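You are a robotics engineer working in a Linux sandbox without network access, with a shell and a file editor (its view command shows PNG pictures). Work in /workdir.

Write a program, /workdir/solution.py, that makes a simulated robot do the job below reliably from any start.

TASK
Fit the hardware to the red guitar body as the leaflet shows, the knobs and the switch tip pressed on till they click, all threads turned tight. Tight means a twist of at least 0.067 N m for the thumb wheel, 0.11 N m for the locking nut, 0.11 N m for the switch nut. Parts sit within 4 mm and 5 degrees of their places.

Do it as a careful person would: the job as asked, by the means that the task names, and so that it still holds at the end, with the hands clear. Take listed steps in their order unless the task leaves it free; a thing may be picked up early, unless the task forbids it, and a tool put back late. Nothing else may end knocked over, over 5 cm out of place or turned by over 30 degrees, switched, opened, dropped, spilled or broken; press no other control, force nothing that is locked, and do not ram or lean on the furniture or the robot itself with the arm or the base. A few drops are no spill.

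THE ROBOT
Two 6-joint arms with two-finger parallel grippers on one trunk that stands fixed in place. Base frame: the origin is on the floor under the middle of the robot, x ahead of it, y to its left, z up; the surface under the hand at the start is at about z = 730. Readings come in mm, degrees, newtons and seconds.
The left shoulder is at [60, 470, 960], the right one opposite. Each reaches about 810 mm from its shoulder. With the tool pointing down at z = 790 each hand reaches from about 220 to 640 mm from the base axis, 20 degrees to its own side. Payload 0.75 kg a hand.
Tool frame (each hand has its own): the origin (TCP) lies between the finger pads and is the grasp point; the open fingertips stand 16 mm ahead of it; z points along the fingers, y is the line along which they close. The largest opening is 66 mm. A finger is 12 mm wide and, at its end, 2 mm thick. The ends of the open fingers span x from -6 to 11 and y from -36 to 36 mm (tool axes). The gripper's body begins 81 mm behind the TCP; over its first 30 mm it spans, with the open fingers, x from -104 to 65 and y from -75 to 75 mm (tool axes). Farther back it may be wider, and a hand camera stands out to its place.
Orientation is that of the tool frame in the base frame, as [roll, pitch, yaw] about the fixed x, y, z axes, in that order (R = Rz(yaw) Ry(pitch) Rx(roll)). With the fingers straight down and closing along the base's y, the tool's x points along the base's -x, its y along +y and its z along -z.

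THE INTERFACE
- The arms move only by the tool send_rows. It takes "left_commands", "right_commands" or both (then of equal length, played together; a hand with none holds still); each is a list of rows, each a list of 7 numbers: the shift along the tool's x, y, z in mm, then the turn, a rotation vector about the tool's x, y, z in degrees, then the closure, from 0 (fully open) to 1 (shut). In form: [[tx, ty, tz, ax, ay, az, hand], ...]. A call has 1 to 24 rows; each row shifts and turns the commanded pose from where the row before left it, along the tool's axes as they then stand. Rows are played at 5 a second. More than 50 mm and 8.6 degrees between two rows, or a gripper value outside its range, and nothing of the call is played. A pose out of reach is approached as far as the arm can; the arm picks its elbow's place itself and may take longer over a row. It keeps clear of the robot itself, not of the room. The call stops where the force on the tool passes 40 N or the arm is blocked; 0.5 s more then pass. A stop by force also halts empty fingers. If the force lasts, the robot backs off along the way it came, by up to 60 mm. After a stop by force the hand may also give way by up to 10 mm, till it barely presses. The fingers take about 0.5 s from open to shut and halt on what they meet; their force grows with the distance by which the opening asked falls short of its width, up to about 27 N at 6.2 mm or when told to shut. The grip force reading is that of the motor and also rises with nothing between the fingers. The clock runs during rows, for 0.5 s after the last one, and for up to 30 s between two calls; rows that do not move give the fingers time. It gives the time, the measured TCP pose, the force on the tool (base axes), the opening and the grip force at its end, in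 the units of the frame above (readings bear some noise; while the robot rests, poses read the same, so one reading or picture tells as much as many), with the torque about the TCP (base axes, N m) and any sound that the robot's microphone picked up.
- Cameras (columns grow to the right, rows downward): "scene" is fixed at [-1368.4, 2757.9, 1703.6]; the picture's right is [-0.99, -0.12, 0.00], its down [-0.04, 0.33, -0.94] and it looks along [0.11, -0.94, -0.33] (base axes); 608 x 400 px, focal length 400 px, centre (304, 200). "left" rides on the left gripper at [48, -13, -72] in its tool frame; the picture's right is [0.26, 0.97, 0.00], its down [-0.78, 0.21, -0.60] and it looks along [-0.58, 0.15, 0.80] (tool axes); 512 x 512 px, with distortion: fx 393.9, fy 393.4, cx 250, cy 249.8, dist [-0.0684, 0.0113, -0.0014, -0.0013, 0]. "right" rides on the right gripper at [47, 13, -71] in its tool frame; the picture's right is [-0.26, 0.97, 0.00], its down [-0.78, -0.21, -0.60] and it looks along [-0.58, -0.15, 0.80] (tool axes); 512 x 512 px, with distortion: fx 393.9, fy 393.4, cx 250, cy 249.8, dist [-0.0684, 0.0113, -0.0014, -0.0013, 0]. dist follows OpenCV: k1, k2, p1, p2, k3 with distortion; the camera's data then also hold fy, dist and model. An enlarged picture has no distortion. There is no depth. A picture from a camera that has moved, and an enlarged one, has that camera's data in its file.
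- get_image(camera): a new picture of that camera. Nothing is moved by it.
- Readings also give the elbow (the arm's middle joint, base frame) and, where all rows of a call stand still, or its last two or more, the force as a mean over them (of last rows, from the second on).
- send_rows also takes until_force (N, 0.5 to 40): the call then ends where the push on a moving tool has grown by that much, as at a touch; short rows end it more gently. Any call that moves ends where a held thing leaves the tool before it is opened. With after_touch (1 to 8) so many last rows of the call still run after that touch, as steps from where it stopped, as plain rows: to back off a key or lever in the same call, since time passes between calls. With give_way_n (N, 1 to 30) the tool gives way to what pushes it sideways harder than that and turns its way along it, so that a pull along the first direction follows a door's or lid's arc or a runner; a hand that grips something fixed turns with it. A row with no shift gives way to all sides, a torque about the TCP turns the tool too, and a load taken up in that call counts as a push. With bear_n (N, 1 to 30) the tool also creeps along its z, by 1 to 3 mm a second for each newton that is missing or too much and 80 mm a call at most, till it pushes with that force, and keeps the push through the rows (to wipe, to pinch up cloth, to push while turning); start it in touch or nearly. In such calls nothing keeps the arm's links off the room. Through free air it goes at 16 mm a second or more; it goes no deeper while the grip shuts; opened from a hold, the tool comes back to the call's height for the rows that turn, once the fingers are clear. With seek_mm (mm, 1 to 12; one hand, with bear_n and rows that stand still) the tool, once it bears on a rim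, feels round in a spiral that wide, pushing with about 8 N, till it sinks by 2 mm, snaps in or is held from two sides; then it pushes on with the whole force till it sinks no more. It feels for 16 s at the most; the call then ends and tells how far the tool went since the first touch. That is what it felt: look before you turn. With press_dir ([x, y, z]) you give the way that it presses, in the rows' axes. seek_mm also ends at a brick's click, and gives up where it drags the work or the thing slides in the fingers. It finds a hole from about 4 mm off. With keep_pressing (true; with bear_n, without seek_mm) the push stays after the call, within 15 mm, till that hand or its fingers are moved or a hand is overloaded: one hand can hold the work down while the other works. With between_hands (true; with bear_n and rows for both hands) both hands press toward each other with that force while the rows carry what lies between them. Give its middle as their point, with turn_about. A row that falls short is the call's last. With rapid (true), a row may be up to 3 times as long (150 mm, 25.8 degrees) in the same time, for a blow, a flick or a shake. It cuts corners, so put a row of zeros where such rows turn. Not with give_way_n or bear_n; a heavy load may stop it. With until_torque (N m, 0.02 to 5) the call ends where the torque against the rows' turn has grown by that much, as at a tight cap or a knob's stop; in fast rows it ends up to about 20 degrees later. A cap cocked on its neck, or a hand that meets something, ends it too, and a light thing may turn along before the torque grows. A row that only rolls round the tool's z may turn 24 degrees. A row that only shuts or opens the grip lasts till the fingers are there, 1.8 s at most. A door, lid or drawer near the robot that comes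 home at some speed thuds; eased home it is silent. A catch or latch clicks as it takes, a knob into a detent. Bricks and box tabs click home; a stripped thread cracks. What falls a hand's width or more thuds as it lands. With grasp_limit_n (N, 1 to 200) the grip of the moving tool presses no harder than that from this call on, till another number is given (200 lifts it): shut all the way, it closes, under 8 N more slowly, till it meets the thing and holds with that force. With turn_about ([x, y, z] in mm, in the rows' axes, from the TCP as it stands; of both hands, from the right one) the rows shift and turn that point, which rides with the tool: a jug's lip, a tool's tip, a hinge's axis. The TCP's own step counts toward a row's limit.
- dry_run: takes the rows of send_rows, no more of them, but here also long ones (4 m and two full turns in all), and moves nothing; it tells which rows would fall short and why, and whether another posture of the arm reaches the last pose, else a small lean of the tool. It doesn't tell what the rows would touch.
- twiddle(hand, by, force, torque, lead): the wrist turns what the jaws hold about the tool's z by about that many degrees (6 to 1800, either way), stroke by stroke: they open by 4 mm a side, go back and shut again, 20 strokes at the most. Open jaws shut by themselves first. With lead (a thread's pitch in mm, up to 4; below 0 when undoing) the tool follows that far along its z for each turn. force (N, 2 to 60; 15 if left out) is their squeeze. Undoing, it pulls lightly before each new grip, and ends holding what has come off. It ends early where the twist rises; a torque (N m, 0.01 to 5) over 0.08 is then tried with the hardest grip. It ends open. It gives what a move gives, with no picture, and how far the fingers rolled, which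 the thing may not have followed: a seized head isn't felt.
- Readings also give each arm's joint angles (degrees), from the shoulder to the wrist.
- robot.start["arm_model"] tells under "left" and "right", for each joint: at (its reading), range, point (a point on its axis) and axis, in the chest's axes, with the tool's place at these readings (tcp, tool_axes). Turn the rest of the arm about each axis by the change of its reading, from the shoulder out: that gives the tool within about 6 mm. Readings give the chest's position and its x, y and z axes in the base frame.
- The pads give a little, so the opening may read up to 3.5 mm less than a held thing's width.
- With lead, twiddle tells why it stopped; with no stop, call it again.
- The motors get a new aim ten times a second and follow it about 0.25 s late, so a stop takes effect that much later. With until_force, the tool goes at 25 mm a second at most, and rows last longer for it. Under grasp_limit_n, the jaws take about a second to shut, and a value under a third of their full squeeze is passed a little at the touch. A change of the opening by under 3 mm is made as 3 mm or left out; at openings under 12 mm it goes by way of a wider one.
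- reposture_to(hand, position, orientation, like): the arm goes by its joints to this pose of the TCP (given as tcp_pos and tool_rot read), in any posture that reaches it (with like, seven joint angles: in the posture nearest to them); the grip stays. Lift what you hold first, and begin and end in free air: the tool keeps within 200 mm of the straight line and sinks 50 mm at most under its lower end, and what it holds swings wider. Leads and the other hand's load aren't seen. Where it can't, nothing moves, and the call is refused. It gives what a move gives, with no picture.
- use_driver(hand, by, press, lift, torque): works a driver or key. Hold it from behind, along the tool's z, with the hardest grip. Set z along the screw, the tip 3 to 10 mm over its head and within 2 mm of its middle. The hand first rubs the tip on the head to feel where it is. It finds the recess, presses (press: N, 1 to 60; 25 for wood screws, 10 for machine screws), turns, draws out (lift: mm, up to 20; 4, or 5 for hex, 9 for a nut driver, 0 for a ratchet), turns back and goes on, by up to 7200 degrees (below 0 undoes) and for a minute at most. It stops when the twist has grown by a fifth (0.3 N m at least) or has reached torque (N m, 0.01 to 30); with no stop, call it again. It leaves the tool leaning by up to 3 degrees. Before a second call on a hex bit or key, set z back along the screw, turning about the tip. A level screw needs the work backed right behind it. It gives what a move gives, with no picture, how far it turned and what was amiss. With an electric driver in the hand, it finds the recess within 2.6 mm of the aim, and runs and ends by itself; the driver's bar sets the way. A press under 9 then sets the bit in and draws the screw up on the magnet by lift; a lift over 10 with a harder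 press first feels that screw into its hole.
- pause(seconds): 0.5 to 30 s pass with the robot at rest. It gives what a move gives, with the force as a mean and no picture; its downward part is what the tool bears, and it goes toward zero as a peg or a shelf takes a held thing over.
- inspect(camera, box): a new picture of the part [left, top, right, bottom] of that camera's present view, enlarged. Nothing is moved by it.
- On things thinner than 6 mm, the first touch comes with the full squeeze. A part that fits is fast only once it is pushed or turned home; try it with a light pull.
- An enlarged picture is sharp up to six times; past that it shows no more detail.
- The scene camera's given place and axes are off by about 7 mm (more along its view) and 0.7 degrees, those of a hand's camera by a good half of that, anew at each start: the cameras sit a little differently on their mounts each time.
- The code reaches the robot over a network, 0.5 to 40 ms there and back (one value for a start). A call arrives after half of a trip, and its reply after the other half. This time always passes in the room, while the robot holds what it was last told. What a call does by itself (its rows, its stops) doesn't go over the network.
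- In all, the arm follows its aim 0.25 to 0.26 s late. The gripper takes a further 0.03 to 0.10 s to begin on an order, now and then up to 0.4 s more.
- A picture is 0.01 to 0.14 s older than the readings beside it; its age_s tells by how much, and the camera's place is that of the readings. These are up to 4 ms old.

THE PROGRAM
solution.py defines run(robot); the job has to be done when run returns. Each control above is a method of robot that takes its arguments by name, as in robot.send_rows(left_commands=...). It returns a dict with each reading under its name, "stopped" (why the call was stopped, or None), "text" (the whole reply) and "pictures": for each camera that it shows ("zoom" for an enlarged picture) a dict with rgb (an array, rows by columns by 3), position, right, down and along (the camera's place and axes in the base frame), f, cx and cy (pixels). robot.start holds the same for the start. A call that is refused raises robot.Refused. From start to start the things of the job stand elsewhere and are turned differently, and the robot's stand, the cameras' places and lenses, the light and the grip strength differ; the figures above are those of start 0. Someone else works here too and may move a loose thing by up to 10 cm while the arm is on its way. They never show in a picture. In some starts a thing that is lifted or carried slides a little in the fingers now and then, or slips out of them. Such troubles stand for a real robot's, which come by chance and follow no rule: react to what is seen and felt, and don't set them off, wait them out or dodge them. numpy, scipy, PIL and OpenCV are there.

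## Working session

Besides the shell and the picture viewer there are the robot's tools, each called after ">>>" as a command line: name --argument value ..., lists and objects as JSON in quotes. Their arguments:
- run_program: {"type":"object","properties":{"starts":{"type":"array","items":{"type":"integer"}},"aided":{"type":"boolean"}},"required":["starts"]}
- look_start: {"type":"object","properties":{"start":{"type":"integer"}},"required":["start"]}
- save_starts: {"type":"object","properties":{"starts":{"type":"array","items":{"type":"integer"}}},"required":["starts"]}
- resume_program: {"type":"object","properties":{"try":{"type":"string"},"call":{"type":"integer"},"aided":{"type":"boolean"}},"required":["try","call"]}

Start 0 reads:
time_s: 0.0
left_tcp_pos: [285.8, -29.1, 983.9]
left_tool_rot: [179.0, -0.4, 179.7]
left_wrist_force: [-0.1, 1.0, -0.1]
left_moment: [0.04, 0.0, -0.03]
left_opening: 65.9
left_finger_force: 0.1
left_joint angles: [65.7, 46.1, 0.0, 32.7, 0.0, 102.3, 65.3]
left_elbow: [166.0, 235.9, 1124.9]
right_tcp_pos: [297.4, -447.5, 1040.9]
right_tool_rot: [-179.8, -0.6, -180.0]
right_wrist_force: [0.3, 0.7, 0.1]
right_moment: [0.01, -0.01, -0.01]
right_opening: 65.9
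right_finger_force: 0.1
right_joint angles: [5.5, -22.2, 0.0, 116.0, -0.1, 86.9, 5.5]
right_elbow: [2.2, -476.1, 1260.0]
chest position: [-0.1, -0.2, 960.0]
chest axes: [[1.0, 0.0, 0.0], [0.0, 1.0, 0.0], [0.0, 0.0, 1.0]]
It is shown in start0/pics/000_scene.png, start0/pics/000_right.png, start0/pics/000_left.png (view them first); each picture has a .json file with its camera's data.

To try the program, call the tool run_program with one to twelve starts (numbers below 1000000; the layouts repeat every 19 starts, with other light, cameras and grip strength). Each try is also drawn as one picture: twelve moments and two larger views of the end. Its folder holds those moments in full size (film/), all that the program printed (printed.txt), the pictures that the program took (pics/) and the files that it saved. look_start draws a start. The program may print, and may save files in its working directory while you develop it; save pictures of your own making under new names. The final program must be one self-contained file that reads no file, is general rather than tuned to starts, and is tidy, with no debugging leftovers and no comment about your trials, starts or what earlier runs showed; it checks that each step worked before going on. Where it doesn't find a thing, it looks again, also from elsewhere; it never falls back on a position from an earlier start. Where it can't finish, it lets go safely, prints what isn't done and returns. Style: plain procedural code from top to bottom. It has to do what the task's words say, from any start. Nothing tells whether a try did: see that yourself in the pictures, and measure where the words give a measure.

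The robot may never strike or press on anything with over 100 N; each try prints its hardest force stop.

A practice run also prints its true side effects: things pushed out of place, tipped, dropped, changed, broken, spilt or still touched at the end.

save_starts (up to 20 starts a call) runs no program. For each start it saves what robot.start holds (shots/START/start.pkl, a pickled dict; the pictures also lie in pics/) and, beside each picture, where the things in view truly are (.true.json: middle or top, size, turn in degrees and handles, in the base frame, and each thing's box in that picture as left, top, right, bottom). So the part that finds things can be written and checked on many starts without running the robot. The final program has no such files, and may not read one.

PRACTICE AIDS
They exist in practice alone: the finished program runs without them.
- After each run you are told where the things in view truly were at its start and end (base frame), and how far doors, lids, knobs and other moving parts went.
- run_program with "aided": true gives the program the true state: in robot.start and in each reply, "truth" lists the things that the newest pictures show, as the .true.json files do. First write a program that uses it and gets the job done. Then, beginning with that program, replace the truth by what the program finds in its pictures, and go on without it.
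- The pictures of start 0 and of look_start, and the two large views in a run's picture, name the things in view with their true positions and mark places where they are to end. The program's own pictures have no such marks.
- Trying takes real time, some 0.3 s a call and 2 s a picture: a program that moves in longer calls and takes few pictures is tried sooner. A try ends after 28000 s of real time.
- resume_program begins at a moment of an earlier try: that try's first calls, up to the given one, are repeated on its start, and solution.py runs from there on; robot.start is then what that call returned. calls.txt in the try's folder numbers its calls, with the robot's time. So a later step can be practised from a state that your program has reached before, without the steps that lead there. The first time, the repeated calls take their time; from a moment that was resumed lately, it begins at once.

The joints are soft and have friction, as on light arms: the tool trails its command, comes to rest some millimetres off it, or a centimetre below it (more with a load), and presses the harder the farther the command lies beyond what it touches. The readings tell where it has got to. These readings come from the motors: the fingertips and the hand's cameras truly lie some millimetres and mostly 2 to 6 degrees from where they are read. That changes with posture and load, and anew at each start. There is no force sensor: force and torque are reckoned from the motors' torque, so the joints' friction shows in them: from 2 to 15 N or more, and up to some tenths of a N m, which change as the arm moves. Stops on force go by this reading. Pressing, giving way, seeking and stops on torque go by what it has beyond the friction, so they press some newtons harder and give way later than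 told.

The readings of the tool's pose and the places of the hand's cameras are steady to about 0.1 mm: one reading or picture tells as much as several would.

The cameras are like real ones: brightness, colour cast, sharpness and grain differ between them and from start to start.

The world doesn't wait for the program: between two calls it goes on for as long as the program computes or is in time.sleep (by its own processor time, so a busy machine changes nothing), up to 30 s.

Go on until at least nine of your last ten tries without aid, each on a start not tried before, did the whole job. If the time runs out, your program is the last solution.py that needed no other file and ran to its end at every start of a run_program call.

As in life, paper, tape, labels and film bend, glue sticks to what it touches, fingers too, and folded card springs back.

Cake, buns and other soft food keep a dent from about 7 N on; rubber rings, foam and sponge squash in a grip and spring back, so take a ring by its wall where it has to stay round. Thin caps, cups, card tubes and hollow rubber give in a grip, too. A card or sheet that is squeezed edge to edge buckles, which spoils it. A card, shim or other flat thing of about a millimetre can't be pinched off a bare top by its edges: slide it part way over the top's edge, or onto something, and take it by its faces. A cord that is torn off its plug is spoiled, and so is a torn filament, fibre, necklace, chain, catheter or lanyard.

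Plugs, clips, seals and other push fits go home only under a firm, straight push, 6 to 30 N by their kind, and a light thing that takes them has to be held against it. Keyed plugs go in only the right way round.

```bash
cd /workdir; ls -laR . | head -50; cat start0/pics/*.json; nproc; free -g; python3 --version
```

```text
.:
total 16
drwxr-xr-x  4 agent agent 4096 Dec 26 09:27 .
drwxr-xr-x 22 root  root  4096 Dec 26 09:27 ..
drwxr-xr-x  2 agent agent 4096 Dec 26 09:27 pics
drwxr-xr-x  3 agent agent 4096 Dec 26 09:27 start0

./pics:
total 8
drwxr-xr-x 2 agent agent 4096 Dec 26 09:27 .
drwxr-xr-x 4 agent agent 4096 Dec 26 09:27 ..

./start0:
total 12
drwxr-xr-x 3 agent agent 4096 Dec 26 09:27 .
drwxr-xr-x 4 agent agent 4096 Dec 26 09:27 ..
drwxr-xr-x 2 agent agent 4096 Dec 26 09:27 pics

./start0/pics:
total 1052
drwxr-xr-x 2 agent agent   4096 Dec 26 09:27 .
drwxr-xr-x 3 agent agent   4096 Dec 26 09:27 ..
-rw-r--r-- 1 agent agent    275 Jan  1  1970 000_left.json
-rw-r--r-- 1 agent agent 390009 Jan  1  1970 000_left.png
-rw-r--r-- 1 agent agent    279 Jan  1  1970 000_right.json
-rw-r--r-- 1 agent agent 309016 Jan  1  1970 000_right.png
-rw-r--r-- 1 agent agent    199 Jan  1  1970 000_scene.json
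-rw-r--r-- 1 agent agent 350951 Jan  1  1970 000_scene.png
{"position": [238.2, -43.1, 1057.4], "right": [-0.2514, 0.9677, 0.0172], "down": [0.7802, 0.1921, 0.5953], "along": [0.5728, 0.163, -0.8033], "f": 393.9, "cx": 250.0, "cy": 249.8, "fy": 393.4, "dist": [-0.0684, 0.0113, -0.0014, -0.0013, 0], "model": "radial", "age_s": 0.048}{"position": [251.1, -433.8, 1112.4], "right": [0.2559, 0.9667, -0.0075], "down": [0.7818, -0.2023, 0.5897], "along": [0.5686, -0.1568, -0.8076], "f": 393.9, "cx": 250.0, "cy": 249.8, "fy": 393.4, "dist": [-0.0684, 0.0113, -0.0014, -0.0013, 0], "model": "radial", "age_s": 0.024}{"position": [-1368.4, 2757.9, 1703.6], "right": [-0.9927, -0.1205, 0.0], "down": [-0.0403, 0.3319, -0.9425], "along": [0.1135, -0.9356, -0.3343], "f": 400.4, "cx": 304.0, "cy": 200.0, "age_s": 0.07}2
               total        used        free      shared  buff/cache   available
Mem:               3           0           3           0           0           3
Swap:              0           0           0
Python 3.13.15
```

View /workdir/start0/pics/000_scene.png

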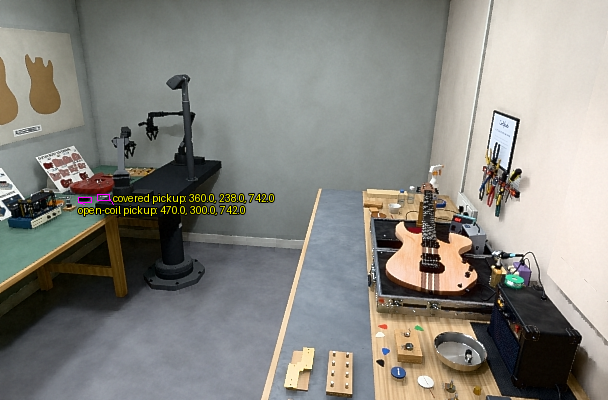

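View /workdir/start0/pics/000_right.png

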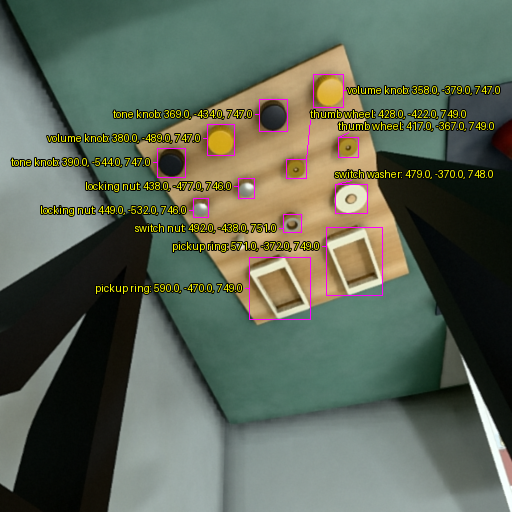

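View /workdir/start0/pics/000_left.png

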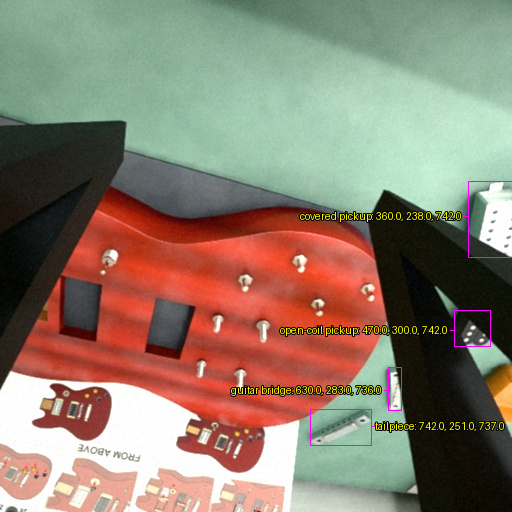

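>>> save_starts --starts '[0,1,2,3,4,5,6,7,8,9,10,11,12,13,14,15,16,17,18]'

```text
shots/0: start.pkl, pics/000_scene.true.json, pics/000_right.true.json, pics/000_left.true.json
shots/1: start.pkl, pics/000_scene.true.json, pics/000_right.true.json, pics/000_left.true.json
shots/2: start.pkl, pics/000_scene.true.json, pics/000_right.true.json, pics/000_left.true.json
shots/3: start.pkl, pics/000_scene.true.json, pics/000_right.true.json, pics/000_left.true.json
shots/4: start.pkl, pics/000_scene.true.json, pics/000_right.true.json, pics/000_left.true.json
shots/5: start.pkl, pics/000_scene.true.json, pics/000_right.true.json, pics/000_left.true.json
shots/6: start.pkl, pics/000_scene.true.json, pics/000_right.true.json, pics/000_left.true.json
shots/7: start.pkl, pics/000_scene.true.json, pics/000_right.true.json, pics/000_left.true.json
shots/8: start.pkl, pics/000_scene.true.json, pics/000_right.true.json, pics/000_left.true.json
shots/9: start.pkl, pics/000_scene.true.json, pics/000_right.true.json, pics/000_left.true.json
shots/10: start.pkl, pics/000_scene.true.json, pics/000_right.true.json, pics/000_left.true.json
shots/11: start.pkl, pics/000_scene.true.json, pics/000_right.true.json, pics/000_left.true.json
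shots/12: start.pkl, pics/000_scene.true.json, pics/000_right.true.json, pics/000_left.true.json
shots/13: start.pkl, pics/000_scene.true.json, pics/000_right.true.json, pics/000_left.true.json
shots/14: start.pkl, pics/000_scene.true.json, pics/000_right.true.json, pics/000_left.true.json
shots/15: start.pkl, pics/000_scene.true.json, pics/000_right.true.json, pics/000_left.true.json
shots/16: start.pkl, pics/000_scene.true.json, pics/000_right.true.json, pics/000_left.true.json
shots/17: start.pkl, pics/000_scene.true.json, pics/000_right.true.json, pics/000_left.true.json
shots/18: start.pkl, pics/000_scene.true.json, pics/000_right.true.json, pics/000_left.true.json
```

>>> look_start --start 1

```text
time_s: 0.0
left_tcp_pos: [284.0, -43.0, 957.2]
left_tool_rot: [179.1, -0.5, 179.7]
left_wrist_force: [0.4, -0.6, 0.7]
left_moment: [0.01, 0.0, 0.0]
left_opening: 66.0
left_finger_force: 0.0
left_joint angles: [66.4, 49.7, 0.0, 31.0, 0.1, 100.4, 66.0]
left_elbow: [167.1, 225.1, 1109.2]
right_tcp_pos: [289.9, -366.6, 1068.3]
right_tool_rot: [-179.7, -0.6, -180.0]
right_wrist_force: [-0.4, 0.9, 0.2]
right_moment: [0.0, 0.04, -0.02]
right_opening: 66.0
right_finger_force: 0.1
right_joint angles: [24.3, -19.7, 0.0, 108.7, 0.0, 91.8, 24.2]
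right_elbow: [19.3, -489.1, 1261.9]
chest position: [-0.1, 0.0, 960.0]
chest axes: [[1.0, 0.0, 0.0], [0.0, 1.0, 0.0], [0.0, 0.0, 1.0]]
pictures: runs/002_start1/pics/000_scene.png, runs/002_start1/pics/000_right.png, runs/002_start1/pics/000_left.png
```

```bash
cd /workdir; ls shots/0 shots/0/pics; for c in scene left right; do echo == $c; python3 -c "
import json
d=json.load(open('shots/0/pics/000_$c.true.json'))
print(type(d))
if isinstance(d,dict):
  for k,v in d.items(): 
    if isinstance(v,list):
      print(k)
      for x in v: print('  ',x)
    else: print(k,v)
else:
  for x in d: print(x)
"; done; python3 -c "
import pickle
s=pickle.load(open('shots/0/start.pkl','rb'))
for k,v in s.items():
    if k=='pictures':
        for c,p in v.items(): print(c,{a:(b if a!='rgb' else b.shape) for a,b in p.items()})
    else: print(k,repr(v))
"; pip list 2>/dev/null
```

```text
shots/0:
pics
start.pkl

shots/0/pics:
000_left.json
000_left.png
000_left.true.json
000_right.json
000_right.png
000_right.true.json
000_scene.json
000_scene.png
000_scene.true.json
== scene
<class 'dict'>
time_s 0.0
things
   {'name': 'open-coil pickup', 'centre': [470.0, 300.0, 742.0], 'size': [38.0, 84.0, 25.0], 'yaw': -76.0, 'tilt': 0, 'foot_top_z': [730.0, 755.0], 'box': [78, 197, 91, 202]}
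   {'name': 'pickup ring', 'centre': [571.0, -372.0, 749.0], 'size': [47.0, 94.0, 7.0], 'yaw': -79.0, 'tilt': 0, 'foot_top_z': [746.0, 753.0]}
   {'name': 'covered pickup', 'centre': [360.0, 238.0, 742.0], 'size': [38.0, 84.0, 25.0], 'yaw': -64.0, 'tilt': 0, 'foot_top_z': [730.0, 755.0], 'box': [97, 194, 109, 200]}
   {'name': 'pickup ring', 'centre': [590.0, -470.0, 749.0], 'size': [47.0, 94.0, 7.0], 'yaw': -79.0, 'tilt': 0, 'foot_top_z': [746.0, 753.0]}
   {'name': 'guitar bridge', 'centre': [630.0, 283.0, 736.0], 'size': [13.0, 87.0, 12.0], 'yaw': -60.0, 'tilt': 0, 'foot_top_z': [730.0, 742.0]}
   {'name': 'tailpiece', 'centre': [742.0, 251.0, 737.0], 'size': [19.0, 102.0, 15.0], 'yaw': -118.0, 'tilt': 0, 'foot_top_z': [730.0, 745.0]}
   {'name': 'switch washer', 'centre': [479.0, -370.0, 748.0], 'size': [35.0, 33.0, 2.0], 'yaw': -79.0, 'tilt': 0, 'foot_top_z': [747.0, 749.0]}
   {'name': 'thumb wheel', 'centre': [417.0, -367.0, 749.0], 'size': [19.0, 18.0, 5.0], 'yaw': -79.0, 'tilt': 0, 'foot_top_z': [747.0, 752.0]}
   {'name': 'locking nut', 'centre': [438.0, -477.0, 746.0], 'size': [17.0, 17.0, 14.0], 'yaw': -79.0, 'tilt': 0, 'foot_top_z': [739.0, 752.0]}
   {'name': 'thumb wheel', 'centre': [428.0, -422.0, 749.0], 'size': [19.0, 18.0, 5.0], 'yaw': -79.0, 'tilt': 0, 'foot_top_z': [747.0, 752.0]}
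   {'name': 'locking nut', 'centre': [449.0, -532.0, 746.0], 'size': [17.0, 17.0, 14.0], 'yaw': -79.0, 'tilt': 0, 'foot_top_z': [739.0, 752.0]}
   {'name': 'volume knob', 'centre': [358.0, -379.0, 747.0], 'size': [26.0, 26.0, 16.0], 'yaw': -79.0, 'tilt': 0, 'foot_top_z': [739.0, 755.0]}
   {'name': 'volume knob', 'centre': [380.0, -489.0, 747.0], 'size': [26.0, 26.0, 16.0], 'yaw': -79.0, 'tilt': 0, 'foot_top_z': [739.0, 755.0]}
   {'name': 'tone knob', 'centre': [369.0, -434.0, 747.0], 'size': [26.0, 26.0, 16.0], 'yaw': -79.0, 'tilt': 0, 'foot_top_z': [739.0, 755.0]}
   {'name': 'tone knob', 'centre': [390.0, -544.0, 747.0], 'size': [26.0, 26.0, 16.0], 'yaw': -79.0, 'tilt': 0, 'foot_top_z': [739.0, 755.0]}
   {'name': 'switch nut', 'centre': [492.0, -438.0, 751.0], 'size': [20.0, 19.0, 8.0], 'yaw': -79.0, 'tilt': 0, 'foot_top_z': [747.0, 755.0]}
== left
<class 'dict'>
time_s 0.0
things
   {'name': 'open-coil pickup', 'centre': [470.0, 300.0, 742.0], 'size': [38.0, 84.0, 25.0], 'yaw': -76.0, 'tilt': 0, 'foot_top_z': [730.0, 755.0], 'box': [454, 310, 490, 346]}
   {'name': 'pickup ring', 'centre': [571.0, -372.0, 749.0], 'size': [47.0, 94.0, 7.0], 'yaw': -79.0, 'tilt': 0, 'foot_top_z': [746.0, 753.0]}
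   {'name': 'covered pickup', 'centre': [360.0, 238.0, 742.0], 'size': [38.0, 84.0, 25.0], 'yaw': -64.0, 'tilt': 0, 'foot_top_z': [730.0, 755.0], 'box': [468, 181, 523, 257]}
   {'name': 'pickup ring', 'centre': [590.0, -470.0, 749.0], 'size': [47.0, 94.0, 7.0], 'yaw': -79.0, 'tilt': 0, 'foot_top_z': [746.0, 753.0]}
   {'name': 'guitar bridge', 'centre': [630.0, 283.0, 736.0], 'size': [13.0, 87.0, 12.0], 'yaw': -60.0, 'tilt': 0, 'foot_top_z': [730.0, 742.0], 'box': [388, 367, 401, 410]}
   {'name': 'tailpiece', 'centre': [742.0, 251.0, 737.0], 'size': [19.0, 102.0, 15.0], 'yaw': -118.0, 'tilt': 0, 'foot_top_z': [730.0, 745.0], 'box': [310, 409, 371, 445]}
   {'name': 'switch washer', 'centre': [479.0, -370.0, 748.0], 'size': [35.0, 33.0, 2.0], 'yaw': -79.0, 'tilt': 0, 'foot_top_z': [747.0, 749.0]}
   {'name': 'thumb wheel', 'centre': [417.0, -367.0, 749.0], 'size': [19.0, 18.0, 5.0], 'yaw': -79.0, 'tilt': 0, 'foot_top_z': [747.0, 752.0]}
   {'name': 'locking nut', 'centre': [438.0, -477.0, 746.0], 'size': [17.0, 17.0, 14.0], 'yaw': -79.0, 'tilt': 0, 'foot_top_z': [739.0, 752.0]}
   {'name': 'thumb wheel', 'centre': [428.0, -422.0, 749.0], 'size': [19.0, 18.0, 5.0], 'yaw': -79.0, 'tilt': 0, 'foot_top_z': [747.0, 752.0]}
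   {'name': 'locking nut', 'centre': [449.0, -532.0, 746.0], 'size': [17.0, 17.0, 14.0], 'yaw': -79.0, 'tilt': 0, 'foot_top_z': [739.0, 752.0]}
   {'name': 'volume knob', 'centre': [358.0, -379.0, 747.0], 'size': [26.0, 26.0, 16.0], 'yaw': -79.0, 'tilt': 0, 'foot_top_z': [739.0, 755.0]}
   {'name': 'volume knob', 'centre': [380.0, -489.0, 747.0], 'size': [26.0, 26.0, 16.0], 'yaw': -79.0, 'tilt': 0, 'foot_top_z': [739.0, 755.0]}
   {'name': 'tone knob', 'centre': [369.0, -434.0, 747.0], 'size': [26.0, 26.0, 16.0], 'yaw': -79.0, 'tilt': 0, 'foot_top_z': [739.0, 755.0]}
   {'name': 'tone knob', 'centre': [390.0, -544.0, 747.0], 'size': [26.0, 26.0, 16.0], 'yaw': -79.0, 'tilt': 0, 'foot_top_z': [739.0, 755.0]}
   {'name': 'switch nut', 'centre': [492.0, -438.0, 751.0], 'size': [20.0, 19.0, 8.0], 'yaw': -79.0, 'tilt': 0, 'foot_top_z': [747.0, 755.0]}
== right
<class 'dict'>
time_s 0.0
things
   {'name': 'open-coil pickup', 'centre': [470.0, 300.0, 742.0], 'size': [38.0, 84.0, 25.0], 'yaw': -76.0, 'tilt': 0, 'foot_top_z': [730.0, 755.0]}
   {'name': 'pickup ring', 'centre': [571.0, -372.0, 749.0], 'size': [47.0, 94.0, 7.0], 'yaw': -79.0, 'tilt': 0, 'foot_top_z': [746.0, 753.0], 'box': [326, 227, 382, 295]}
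   {'name': 'covered pickup', 'centre': [360.0, 238.0, 742.0], 'size': [38.0, 84.0, 25.0], 'yaw': -64.0, 'tilt': 0, 'foot_top_z': [730.0, 755.0]}
   {'name': 'pickup ring', 'centre': [590.0, -470.0, 749.0], 'size': [47.0, 94.0, 7.0], 'yaw': -79.0, 'tilt': 0, 'foot_top_z': [746.0, 753.0], 'box': [249, 257, 310, 319]}
   {'name': 'guitar bridge', 'centre': [630.0, 283.0, 736.0], 'size': [13.0, 87.0, 12.0], 'yaw': -60.0, 'tilt': 0, 'foot_top_z': [730.0, 742.0]}
   {'name': 'tailpiece', 'centre': [742.0, 251.0, 737.0], 'size': [19.0, 102.0, 15.0], 'yaw': -118.0, 'tilt': 0, 'foot_top_z': [730.0, 745.0]}
   {'name': 'switch washer', 'centre': [479.0, -370.0, 748.0], 'size': [35.0, 33.0, 2.0], 'yaw': -79.0, 'tilt': 0, 'foot_top_z': [747.0, 749.0], 'box': [335, 184, 367, 213]}
   {'name': 'thumb wheel', 'centre': [417.0, -367.0, 749.0], 'size': [19.0, 18.0, 5.0], 'yaw': -79.0, 'tilt': 0, 'foot_top_z': [747.0, 752.0], 'box': [338, 137, 358, 157]}
   {'name': 'locking nut', 'centre': [438.0, -477.0, 746.0], 'size': [17.0, 17.0, 14.0], 'yaw': -79.0, 'tilt': 0, 'foot_top_z': [739.0, 752.0], 'box': [238, 178, 254, 198]}
   {'name': 'thumb wheel', 'centre': [428.0, -422.0, 749.0], 'size': [19.0, 18.0, 5.0], 'yaw': -79.0, 'tilt': 0, 'foot_top_z': [747.0, 752.0], 'box': [286, 159, 306, 178]}
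   {'name': 'locking nut', 'centre': [449.0, -532.0, 746.0], 'size': [17.0, 17.0, 14.0], 'yaw': -79.0, 'tilt': 0, 'foot_top_z': [739.0, 752.0], 'box': [193, 198, 208, 217]}
   {'name': 'volume knob', 'centre': [358.0, -379.0, 747.0], 'size': [26.0, 26.0, 16.0], 'yaw': -79.0, 'tilt': 0, 'foot_top_z': [739.0, 755.0], 'box': [313, 74, 343, 107]}
   {'name': 'volume knob', 'centre': [380.0, -489.0, 747.0], 'size': [26.0, 26.0, 16.0], 'yaw': -79.0, 'tilt': 0, 'foot_top_z': [739.0, 755.0], 'box': [207, 124, 234, 155]}
   {'name': 'tone knob', 'centre': [369.0, -434.0, 747.0], 'size': [26.0, 26.0, 16.0], 'yaw': -79.0, 'tilt': 0, 'foot_top_z': [739.0, 755.0], 'box': [259, 99, 287, 131]}
   {'name': 'tone knob', 'centre': [390.0, -544.0, 747.0], 'size': [26.0, 26.0, 16.0], 'yaw': -79.0, 'tilt': 0, 'foot_top_z': [739.0, 755.0], 'box': [157, 148, 185, 177]}
   {'name': 'switch nut', 'centre': [492.0, -438.0, 751.0], 'size': [20.0, 19.0, 8.0], 'yaw': -79.0, 'tilt': 0, 'foot_top_z': [747.0, 755.0], 'box': [283, 214, 301, 232]}
stopped None
text 'time_s: 0.0\nleft_tcp_pos: [285.8, -29.1, 983.9]\nleft_tool_rot: [179.0, -0.4, 179.7]\nleft_wrist_force: [-0.1, 1.0, -0.1]\nleft_moment: [0.04, 0.0, -0.03]\nleft_opening: 65.9\nleft_finger_force: 0.1\nleft_joint angles: [65.7, 46.1, 0.0, 32.7, 0.0, 102.3, 65.3]\nleft_elbow: [166.0, 235.9, 1124.9]\nright_tcp_pos: [297.4, -447.5, 1040.9]\nright_tool_rot: [-179.8, -0.6, -180.0]\nright_wrist_force: [0.3, 0.7, 0.1]\nright_moment: [0.01, -0.01, -0.01]\nright_opening: 65.9\nright_finger_force: 0.1\nright_joint angles: [5.5, -22.2, 0.0, 116.0, -0.1, 86.9, 5.5]\nright_elbow: [2.2, -476.1, 1260.0]\nchest position: [-0.1, -0.2, 960.0]\nchest axes: [[1.0, 0.0, 0.0], [0.0, 1.0, 0.0], [0.0, 0.0, 1.0]]'
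time_s 0.0
left_tcp_pos [285.8, -29.1, 983.9]
left_tool_rot [179.0, -0.4, 179.7]
left_wrist_force [-0.1, 1.0, -0.1]
left_moment [0.04, 0.0, -0.03]
left_opening 65.9
left_finger_force 0.1
left_joint angles [65.7, 46.1, 0.0, 32.7, 0.0, 102.3, 65.3]
left_elbow [166.0, 235.9, 1124.9]
right_tcp_pos [297.4, -447.5, 1040.9]
right_tool_rot [-179.8, -0.6, -180.0]
right_wrist_force [0.3, 0.7, 0.1]
right_moment [0.01, -0.01, -0.01]
right_opening 65.9
right_finger_force 0.1
right_joint angles [5.5, -22.2, 0.0, 116.0, -0.1, 86.9, 5.5]
right_elbow [2.2, -476.1, 1260.0]
chest position [-0.1, -0.2, 960.0]
chest axes [[1.0, 0.0, 0.0], [0.0, 1.0, 0.0], [0.0, 0.0, 1.0]]
scene {'position': array([-1368.4,  2757.9,  1703.6]), 'right': array([-0.9927, -0.1205,  0.    ]), 'down': array([-0.0403,  0.3319, -0.9425]), 'along': array([ 0.1135, -0.9356, -0.3343]), 'f': 400.4, 'cx': 304.0, 'cy': 200.0, 'age_s': 0.07, 'rgb': (400, 608, 3)}
right {'position': array([ 251.1, -433.8, 1112.4]), 'right': array([ 0.2559,  0.9667, -0.0075]), 'down': array([ 0.7818, -0.2023,  0.5897]), 'along': array([ 0.5686, -0.1568, -0.8076]), 'f': 393.9, 'cx': 250.0, 'cy': 249.8, 'fy': 393.4, 'dist': array([-0.0684,  0.0113, -0.0014, -0.0013,  0.    ]), 'model': 'radial', 'age_s': 0.024, 'rgb': (512, 512, 3)}
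left {'position': array([ 238.2,  -43.1, 1057.4]), 'right': array([-0.2514,  0.9677,  0.0172]), 'down': array([0.7802, 0.1921, 0.5953]), 'along': array([ 0.5728,  0.163 , -0.8033]), 'f': 393.9, 'cx': 250.0, 'cy': 249.8, 'fy': 393.4, 'dist': array([-0.0684,  0.0113, -0.0014, -0.0013,  0.    ]), 'model': 'radial', 'age_s': 0.048, 'rgb': (512, 512, 3)}
arm_model {'left': {'at': [65.67, 46.06, 0.0, 32.74, -0.01, 102.3, 65.32], 'range': [[-175.0, 175.0], [-104.0, 70.0], [0.0, 0.0], [2.0, 178.0], [-175.0, 175.0], [-105.0, 126.0], [-175.0, 175.0]], 'point': [[60.0, 470.0, -48.1], [60.0, 470.0, 0.0], [60.0, 470.0, 0.0], [166.0, 235.5, 165.3], [246.9, 56.8, 204.1], [287.3, -32.6, 223.5], [286.5, -30.8, 118.8]], 'axis': [[0.0, 0.0, -1.0], [0.9112, 0.4121, 0.0], [0.0, 0.0, 0.0], [0.9112, 0.4121, 0.0], [-0.4042, 0.8938, -0.1942], [0.9111, 0.4121, 0.0002], [0.0078, -0.0176, 0.9998]], 'slides': [False, False, False, False, False, False, False], 'tcp': [285.8, -29.1, 23.8], 'tool_axes': [[-1.0, 0.0051, 0.0071], [0.0052, 0.9998, 0.0175], [-0.007, 0.0176, -0.9998]]}, 'right': {'at': [5.54, -22.23, 0.0, 115.99, -0.13, 86.94, 5.52], 'range': [[-175.0, 175.0], [-104.0, 70.0], [0.0, 0.0], [2.0, 178.0], [-175.0, 175.0], [-105.0, 126.0], [-175.0, 175.0]], 'point': [[60.0, -470.0, -48.0], [60.0, -470.0, 0.0], [60.0, -470.0, 0.0], [1.9, -475.6, 300.2], [200.5, -456.4, 287.1], [299.8, -446.7, 280.6], [298.6, -447.1, 175.8]], 'axis': [[0.0, 0.0, 1.0], [-0.0966, 0.9953, 0.0], [0.0, 0.0, 0.0], [-0.0966, 0.9953, 0.0], [0.9932, 0.0964, -0.0655], [-0.0967, 0.9953, -0.0023], [-0.0118, -0.0035, -0.9999]], 'slides': [False, False, False, False, False, False, False], 'tcp': [297.5, -447.4, 80.8], 'tool_axes': [[-0.9999, 0.0002, 0.011], [0.0002, 1.0, -0.0035], [-0.011, -0.0035, -0.9999]]}}
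```

View /workdir/runs/002_start1/pics/000_left.png

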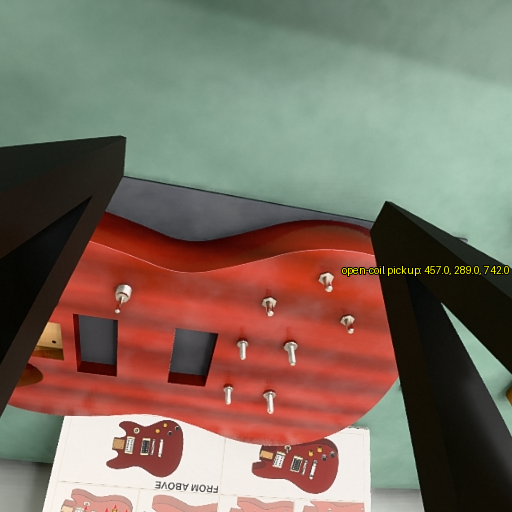

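View /workdir/runs/002_start1/pics/000_right.png

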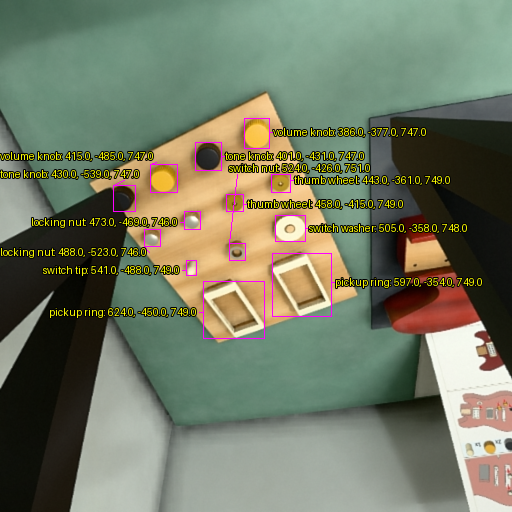

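```bash
cd /workdir; python3 -c "
import json,pickle
for s in range(19):
    al={}
    for c in ['scene','left','right']:
        d=json.load(open(f'shots/{s}/pics/000_{c}.true.json'))
        for t in d['things']:
            al[(t['name'],tuple(t['centre']))]=t
    st=pickle.load(open(f'shots/{s}/start.pkl','rb'))
    print(s,st['left_tcp_pos'],st['right_tcp_pos'],st['chest position'], st['chest axes'][0])
    print('   ','; '.join(f\"{k[0]} {int(k[1][0])},{int(k[1][1])},{int(k[1][2])} y{int(t['yaw'])}\" for k,t in sorted(al.items()) if k[0] in ('open-coil pickup','covered pickup','guitar bridge','tailpiece','switch washer','switch tip','pickup ring') or k[0] not in ('thumb wheel','locking nut','volume knob','tone knob','switch nut')))
"
python3 -c "
from PIL import Image
for c in ['left','right']:
    W=Image.new('RGB',(5*400,4*400))
    for s in range(19):
        W.paste(Image.open(f'/workdir/shots/{s}/pics/000_{c}.png').resize((400,400)),((s%5)*400,(s//5)*400))
    W.save(f'/workdir/pics/all_{c}.png')
"; python3 -c "import cv2,scipy,numpy;print(cv2.__version__,scipy.__version__,numpy.__version__)"
```

```text
0 [285.8, -29.1, 983.9] [297.4, -447.5, 1040.9] [-0.1, -0.2, 960.0] [1.0, 0.0, 0.0]
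    covered pickup 360,238,742 y-64; guitar bridge 630,283,736 y-60; open-coil pickup 470,300,742 y-76; pickup ring 571,-372,749 y-79; pickup ring 590,-470,749 y-79; switch washer 479,-370,748 y-79; tailpiece 742,251,737 y-118
1 [284.0, -43.0, 957.2] [289.9, -366.6, 1068.3] [-0.1, 0.0, 960.0] [1.0, 0.0, 0.0]
    covered pickup 340,271,742 y-114; open-coil pickup 457,289,742 y-76; pickup ring 597,-354,749 y-75; pickup ring 624,-450,749 y-75; switch tip 541,-488,749 y-75; switch washer 505,-358,748 y-75; tailpiece 652,321,737 y-116
2 [351.7, -2.3, 982.0] [269.4, -366.7, 989.6] [0.1, 0.1, 959.9] [1.0, 0.0, 0.0]
    covered pickup 426,352,742 y-80; guitar bridge 701,261,736 y-66; open-coil pickup 387,272,742 y-66; pickup ring 675,-493,749 y-104; pickup ring 698,-396,749 y-104; switch washer 615,-356,748 y-104; tailpiece 684,344,737 y-95
3 [284.4, -43.2, 977.5] [264.9, -399.6, 982.6] [0.1, -0.1, 960.1] [1.0, 0.0, 0.0]
    covered pickup 470,378,742 y-70; guitar bridge 620,243,736 y-80; open-coil pickup 412,274,742 y-54; pickup ring 574,-514,749 y-107; pickup ring 602,-418,749 y-107; switch washer 522,-373,748 y-107; tailpiece 582,336,737 y-125
4 [351.8, -17.6, 957.8] [369.7, -451.7, 1036.2] [0.1, 0.0, 960.1] [1.0, 0.0, 0.0]
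    covered pickup 460,329,742 y-87; guitar bridge 719,266,736 y-71; open-coil pickup 418,263,742 y-75; pickup ring 581,-523,749 y-114; pickup ring 621,-431,749 y-114; switch tip 492,-501,749 y-114; switch washer 546,-377,748 y-114; tailpiece 606,302,737 y-98
5 [285.4, -37.2, 957.6] [354.2, -456.9, 1032.7] [0.0, -0.0, 959.9] [1.0, 0.0, 0.0]
    covered pickup 499,361,742 y-88; guitar bridge 676,246,736 y-94; open-coil pickup 412,260,742 y-89; pickup ring 594,-455,749 y-95; pickup ring 603,-355,749 y-95; switch tip 504,-462,749 y-95; tailpiece 705,339,737 y-115
6 [286.7, -24.9, 982.5] [343.4, -466.5, 1025.9] [-0.0, 0.1, 960.0] [1.0, 0.0, 0.0]
    covered pickup 496,328,742 y-98; guitar bridge 676,243,736 y-70; open-coil pickup 498,245,742 y-79; pickup ring 635,-379,749 y-84; pickup ring 645,-479,749 y-84; switch washer 544,-369,748 y-84; tailpiece 690,343,737 y-123
7 [285.8, -30.1, 957.2] [302.3, -325.1, 1013.8] [0.1, -0.1, 959.9] [1.0, 0.0, 0.0]
    covered pickup 390,346,742 y-59; guitar bridge 522,258,736 y-66; open-coil pickup 415,256,742 y-75; pickup ring 642,-364,749 y-81; pickup ring 658,-462,749 y-81; switch tip 572,-492,749 y-81; switch washer 550,-359,748 y-81; tailpiece 715,299,737 y-101
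8 [285.8, -26.7, 957.6] [336.7, -356.2, 1024.1] [-0.0, 0.1, 960.1] [1.0, 0.0, 0.0]
    guitar body 557,-30,770 y-90; open-coil pickup 498,273,742 y-93; pickup ring 648,-492,749 y-99; pickup ring 663,-393,749 y-99; switch tip 557,-493,749 y-99; switch washer 577,-359,748 y-99; tailpiece 597,335,737 y-84
9 [286.4, -19.3, 957.8] [331.0, -463.2, 1001.2] [0.0, -0.1, 960.1] [1.0, 0.0, 0.0]
    covered pickup 378,318,742 y-96; guitar bridge 596,237,736 y-94; open-coil pickup 501,291,742 y-77; pickup ring 582,-377,749 y-82; pickup ring 596,-476,749 y-82; switch washer 490,-370,748 y-82; tailpiece 581,348,737 y-89
10 [287.0, -17.6, 989.7] [323.6, -330.3, 1001.0] [0.0, -0.0, 959.9] [1.0, 0.0, 0.0]
    covered pickup 469,348,742 y-88; guitar bridge 617,255,736 y-84; open-coil pickup 502,289,742 y-89; pickup ring 561,-470,749 y-98; pickup ring 575,-371,749 y-98; switch tip 470,-472,749 y-98; switch washer 489,-338,748 y-98
11 [286.9, -17.3, 957.8] [304.9, -344.0, 1020.7] [-0.0, -0.1, 959.9] [1.0, 0.0, 0.0]
    covered pickup 420,343,742 y-123; guitar bridge 600,264,736 y-79; open-coil pickup 475,265,742 y-84; pickup ring 592,-512,749 y-108; pickup ring 622,-417,749 y-108; switch washer 542,-370,748 y-108; tailpiece 539,341,737 y-87
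12 [284.9, -31.5, 957.6] [331.2, -411.5, 1070.1] [-0.1, -0.0, 959.9] [1.0, 0.0, 0.0]
    covered pickup 500,342,742 y-69; guitar bridge 655,254,736 y-93; open-coil pickup 476,263,742 y-88; pickup ring 575,-355,749 y-80; pickup ring 593,-453,749 y-80; switch washer 483,-351,748 y-80; tailpiece 701,319,737 y-120
13 [351.3, -13.6, 957.8] [383.6, -432.4, 1058.6] [0.0, 0.0, 959.9] [1.0, 0.0, 0.0]
    covered pickup 408,334,742 y-103; guitar bridge 655,259,736 y-80; open-coil pickup 466,252,742 y-96; pickup ring 615,-369,749 y-81; pickup ring 630,-467,749 y-81; switch washer 523,-363,748 y-81; tailpiece 574,332,737 y-118
14 [286.9, -20.5, 991.3] [391.0, -440.1, 1034.1] [-0.0, -0.2, 959.8] [1.0, 0.0, 0.0]
    covered pickup 475,334,742 y-107; guitar bridge 642,250,736 y-88; open-coil pickup 506,263,742 y-91; pickup ring 665,-342,749 y-87; pickup ring 670,-442,749 y-87; switch tip 581,-462,749 y-87; tailpiece 641,298,737 y-81
15 [350.9, -18.8, 957.4] [331.5, -334.5, 1065.5] [0.0, -0.2, 960.1] [1.0, 0.0, 0.0]
    covered pickup 474,344,742 y-86; open-coil pickup 396,250,742 y-71; pickup ring 683,-352,749 y-82; pickup ring 696,-451,749 y-82; switch tip 609,-479,749 y-82; switch washer 591,-345,748 y-82; tailpiece 634,345,737 y-57
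16 [285.7, -25.9, 958.1] [320.2, -337.6, 989.8] [-0.1, 0.2, 960.0] [1.0, 0.0, 0.0]
    covered pickup 374,339,742 y-90; open-coil pickup 381,250,742 y-97; parts board 443,-422,740 y-107; pickup ring 514,-496,749 y-107; pickup ring 544,-401,749 y-107; switch washer 464,-355,748 y-107; tailpiece 728,233,737 y-89
17 [285.7, -29.5, 957.3] [310.7, -328.5, 1073.5] [0.1, -0.2, 960.0] [1.0, 0.0, 0.0]
    covered pickup 445,360,742 y-70; guitar bridge 527,254,736 y-95; open-coil pickup 374,248,742 y-98; pickup ring 576,-514,749 y-110; pickup ring 610,-420,749 y-110; switch washer 533,-370,748 y-110; tailpiece 738,315,737 y-111
18 [351.6, 0.1, 958.2] [321.5, -491.9, 1032.9] [0.1, 0.0, 960.0] [1.0, 0.0, 0.0]
    covered pickup 364,251,742 y-69; guitar body 557,-30,770 y-90; guitar bridge 656,240,736 y-89; open-coil pickup 503,239,742 y-86; pickup ring 538,-478,749 y-102; pickup ring 558,-380,749 y-102; switch tip 447,-474,749 y-102; tailpiece 569,309,737 y-100
4.12.0 1.16.1 2.3.5
```

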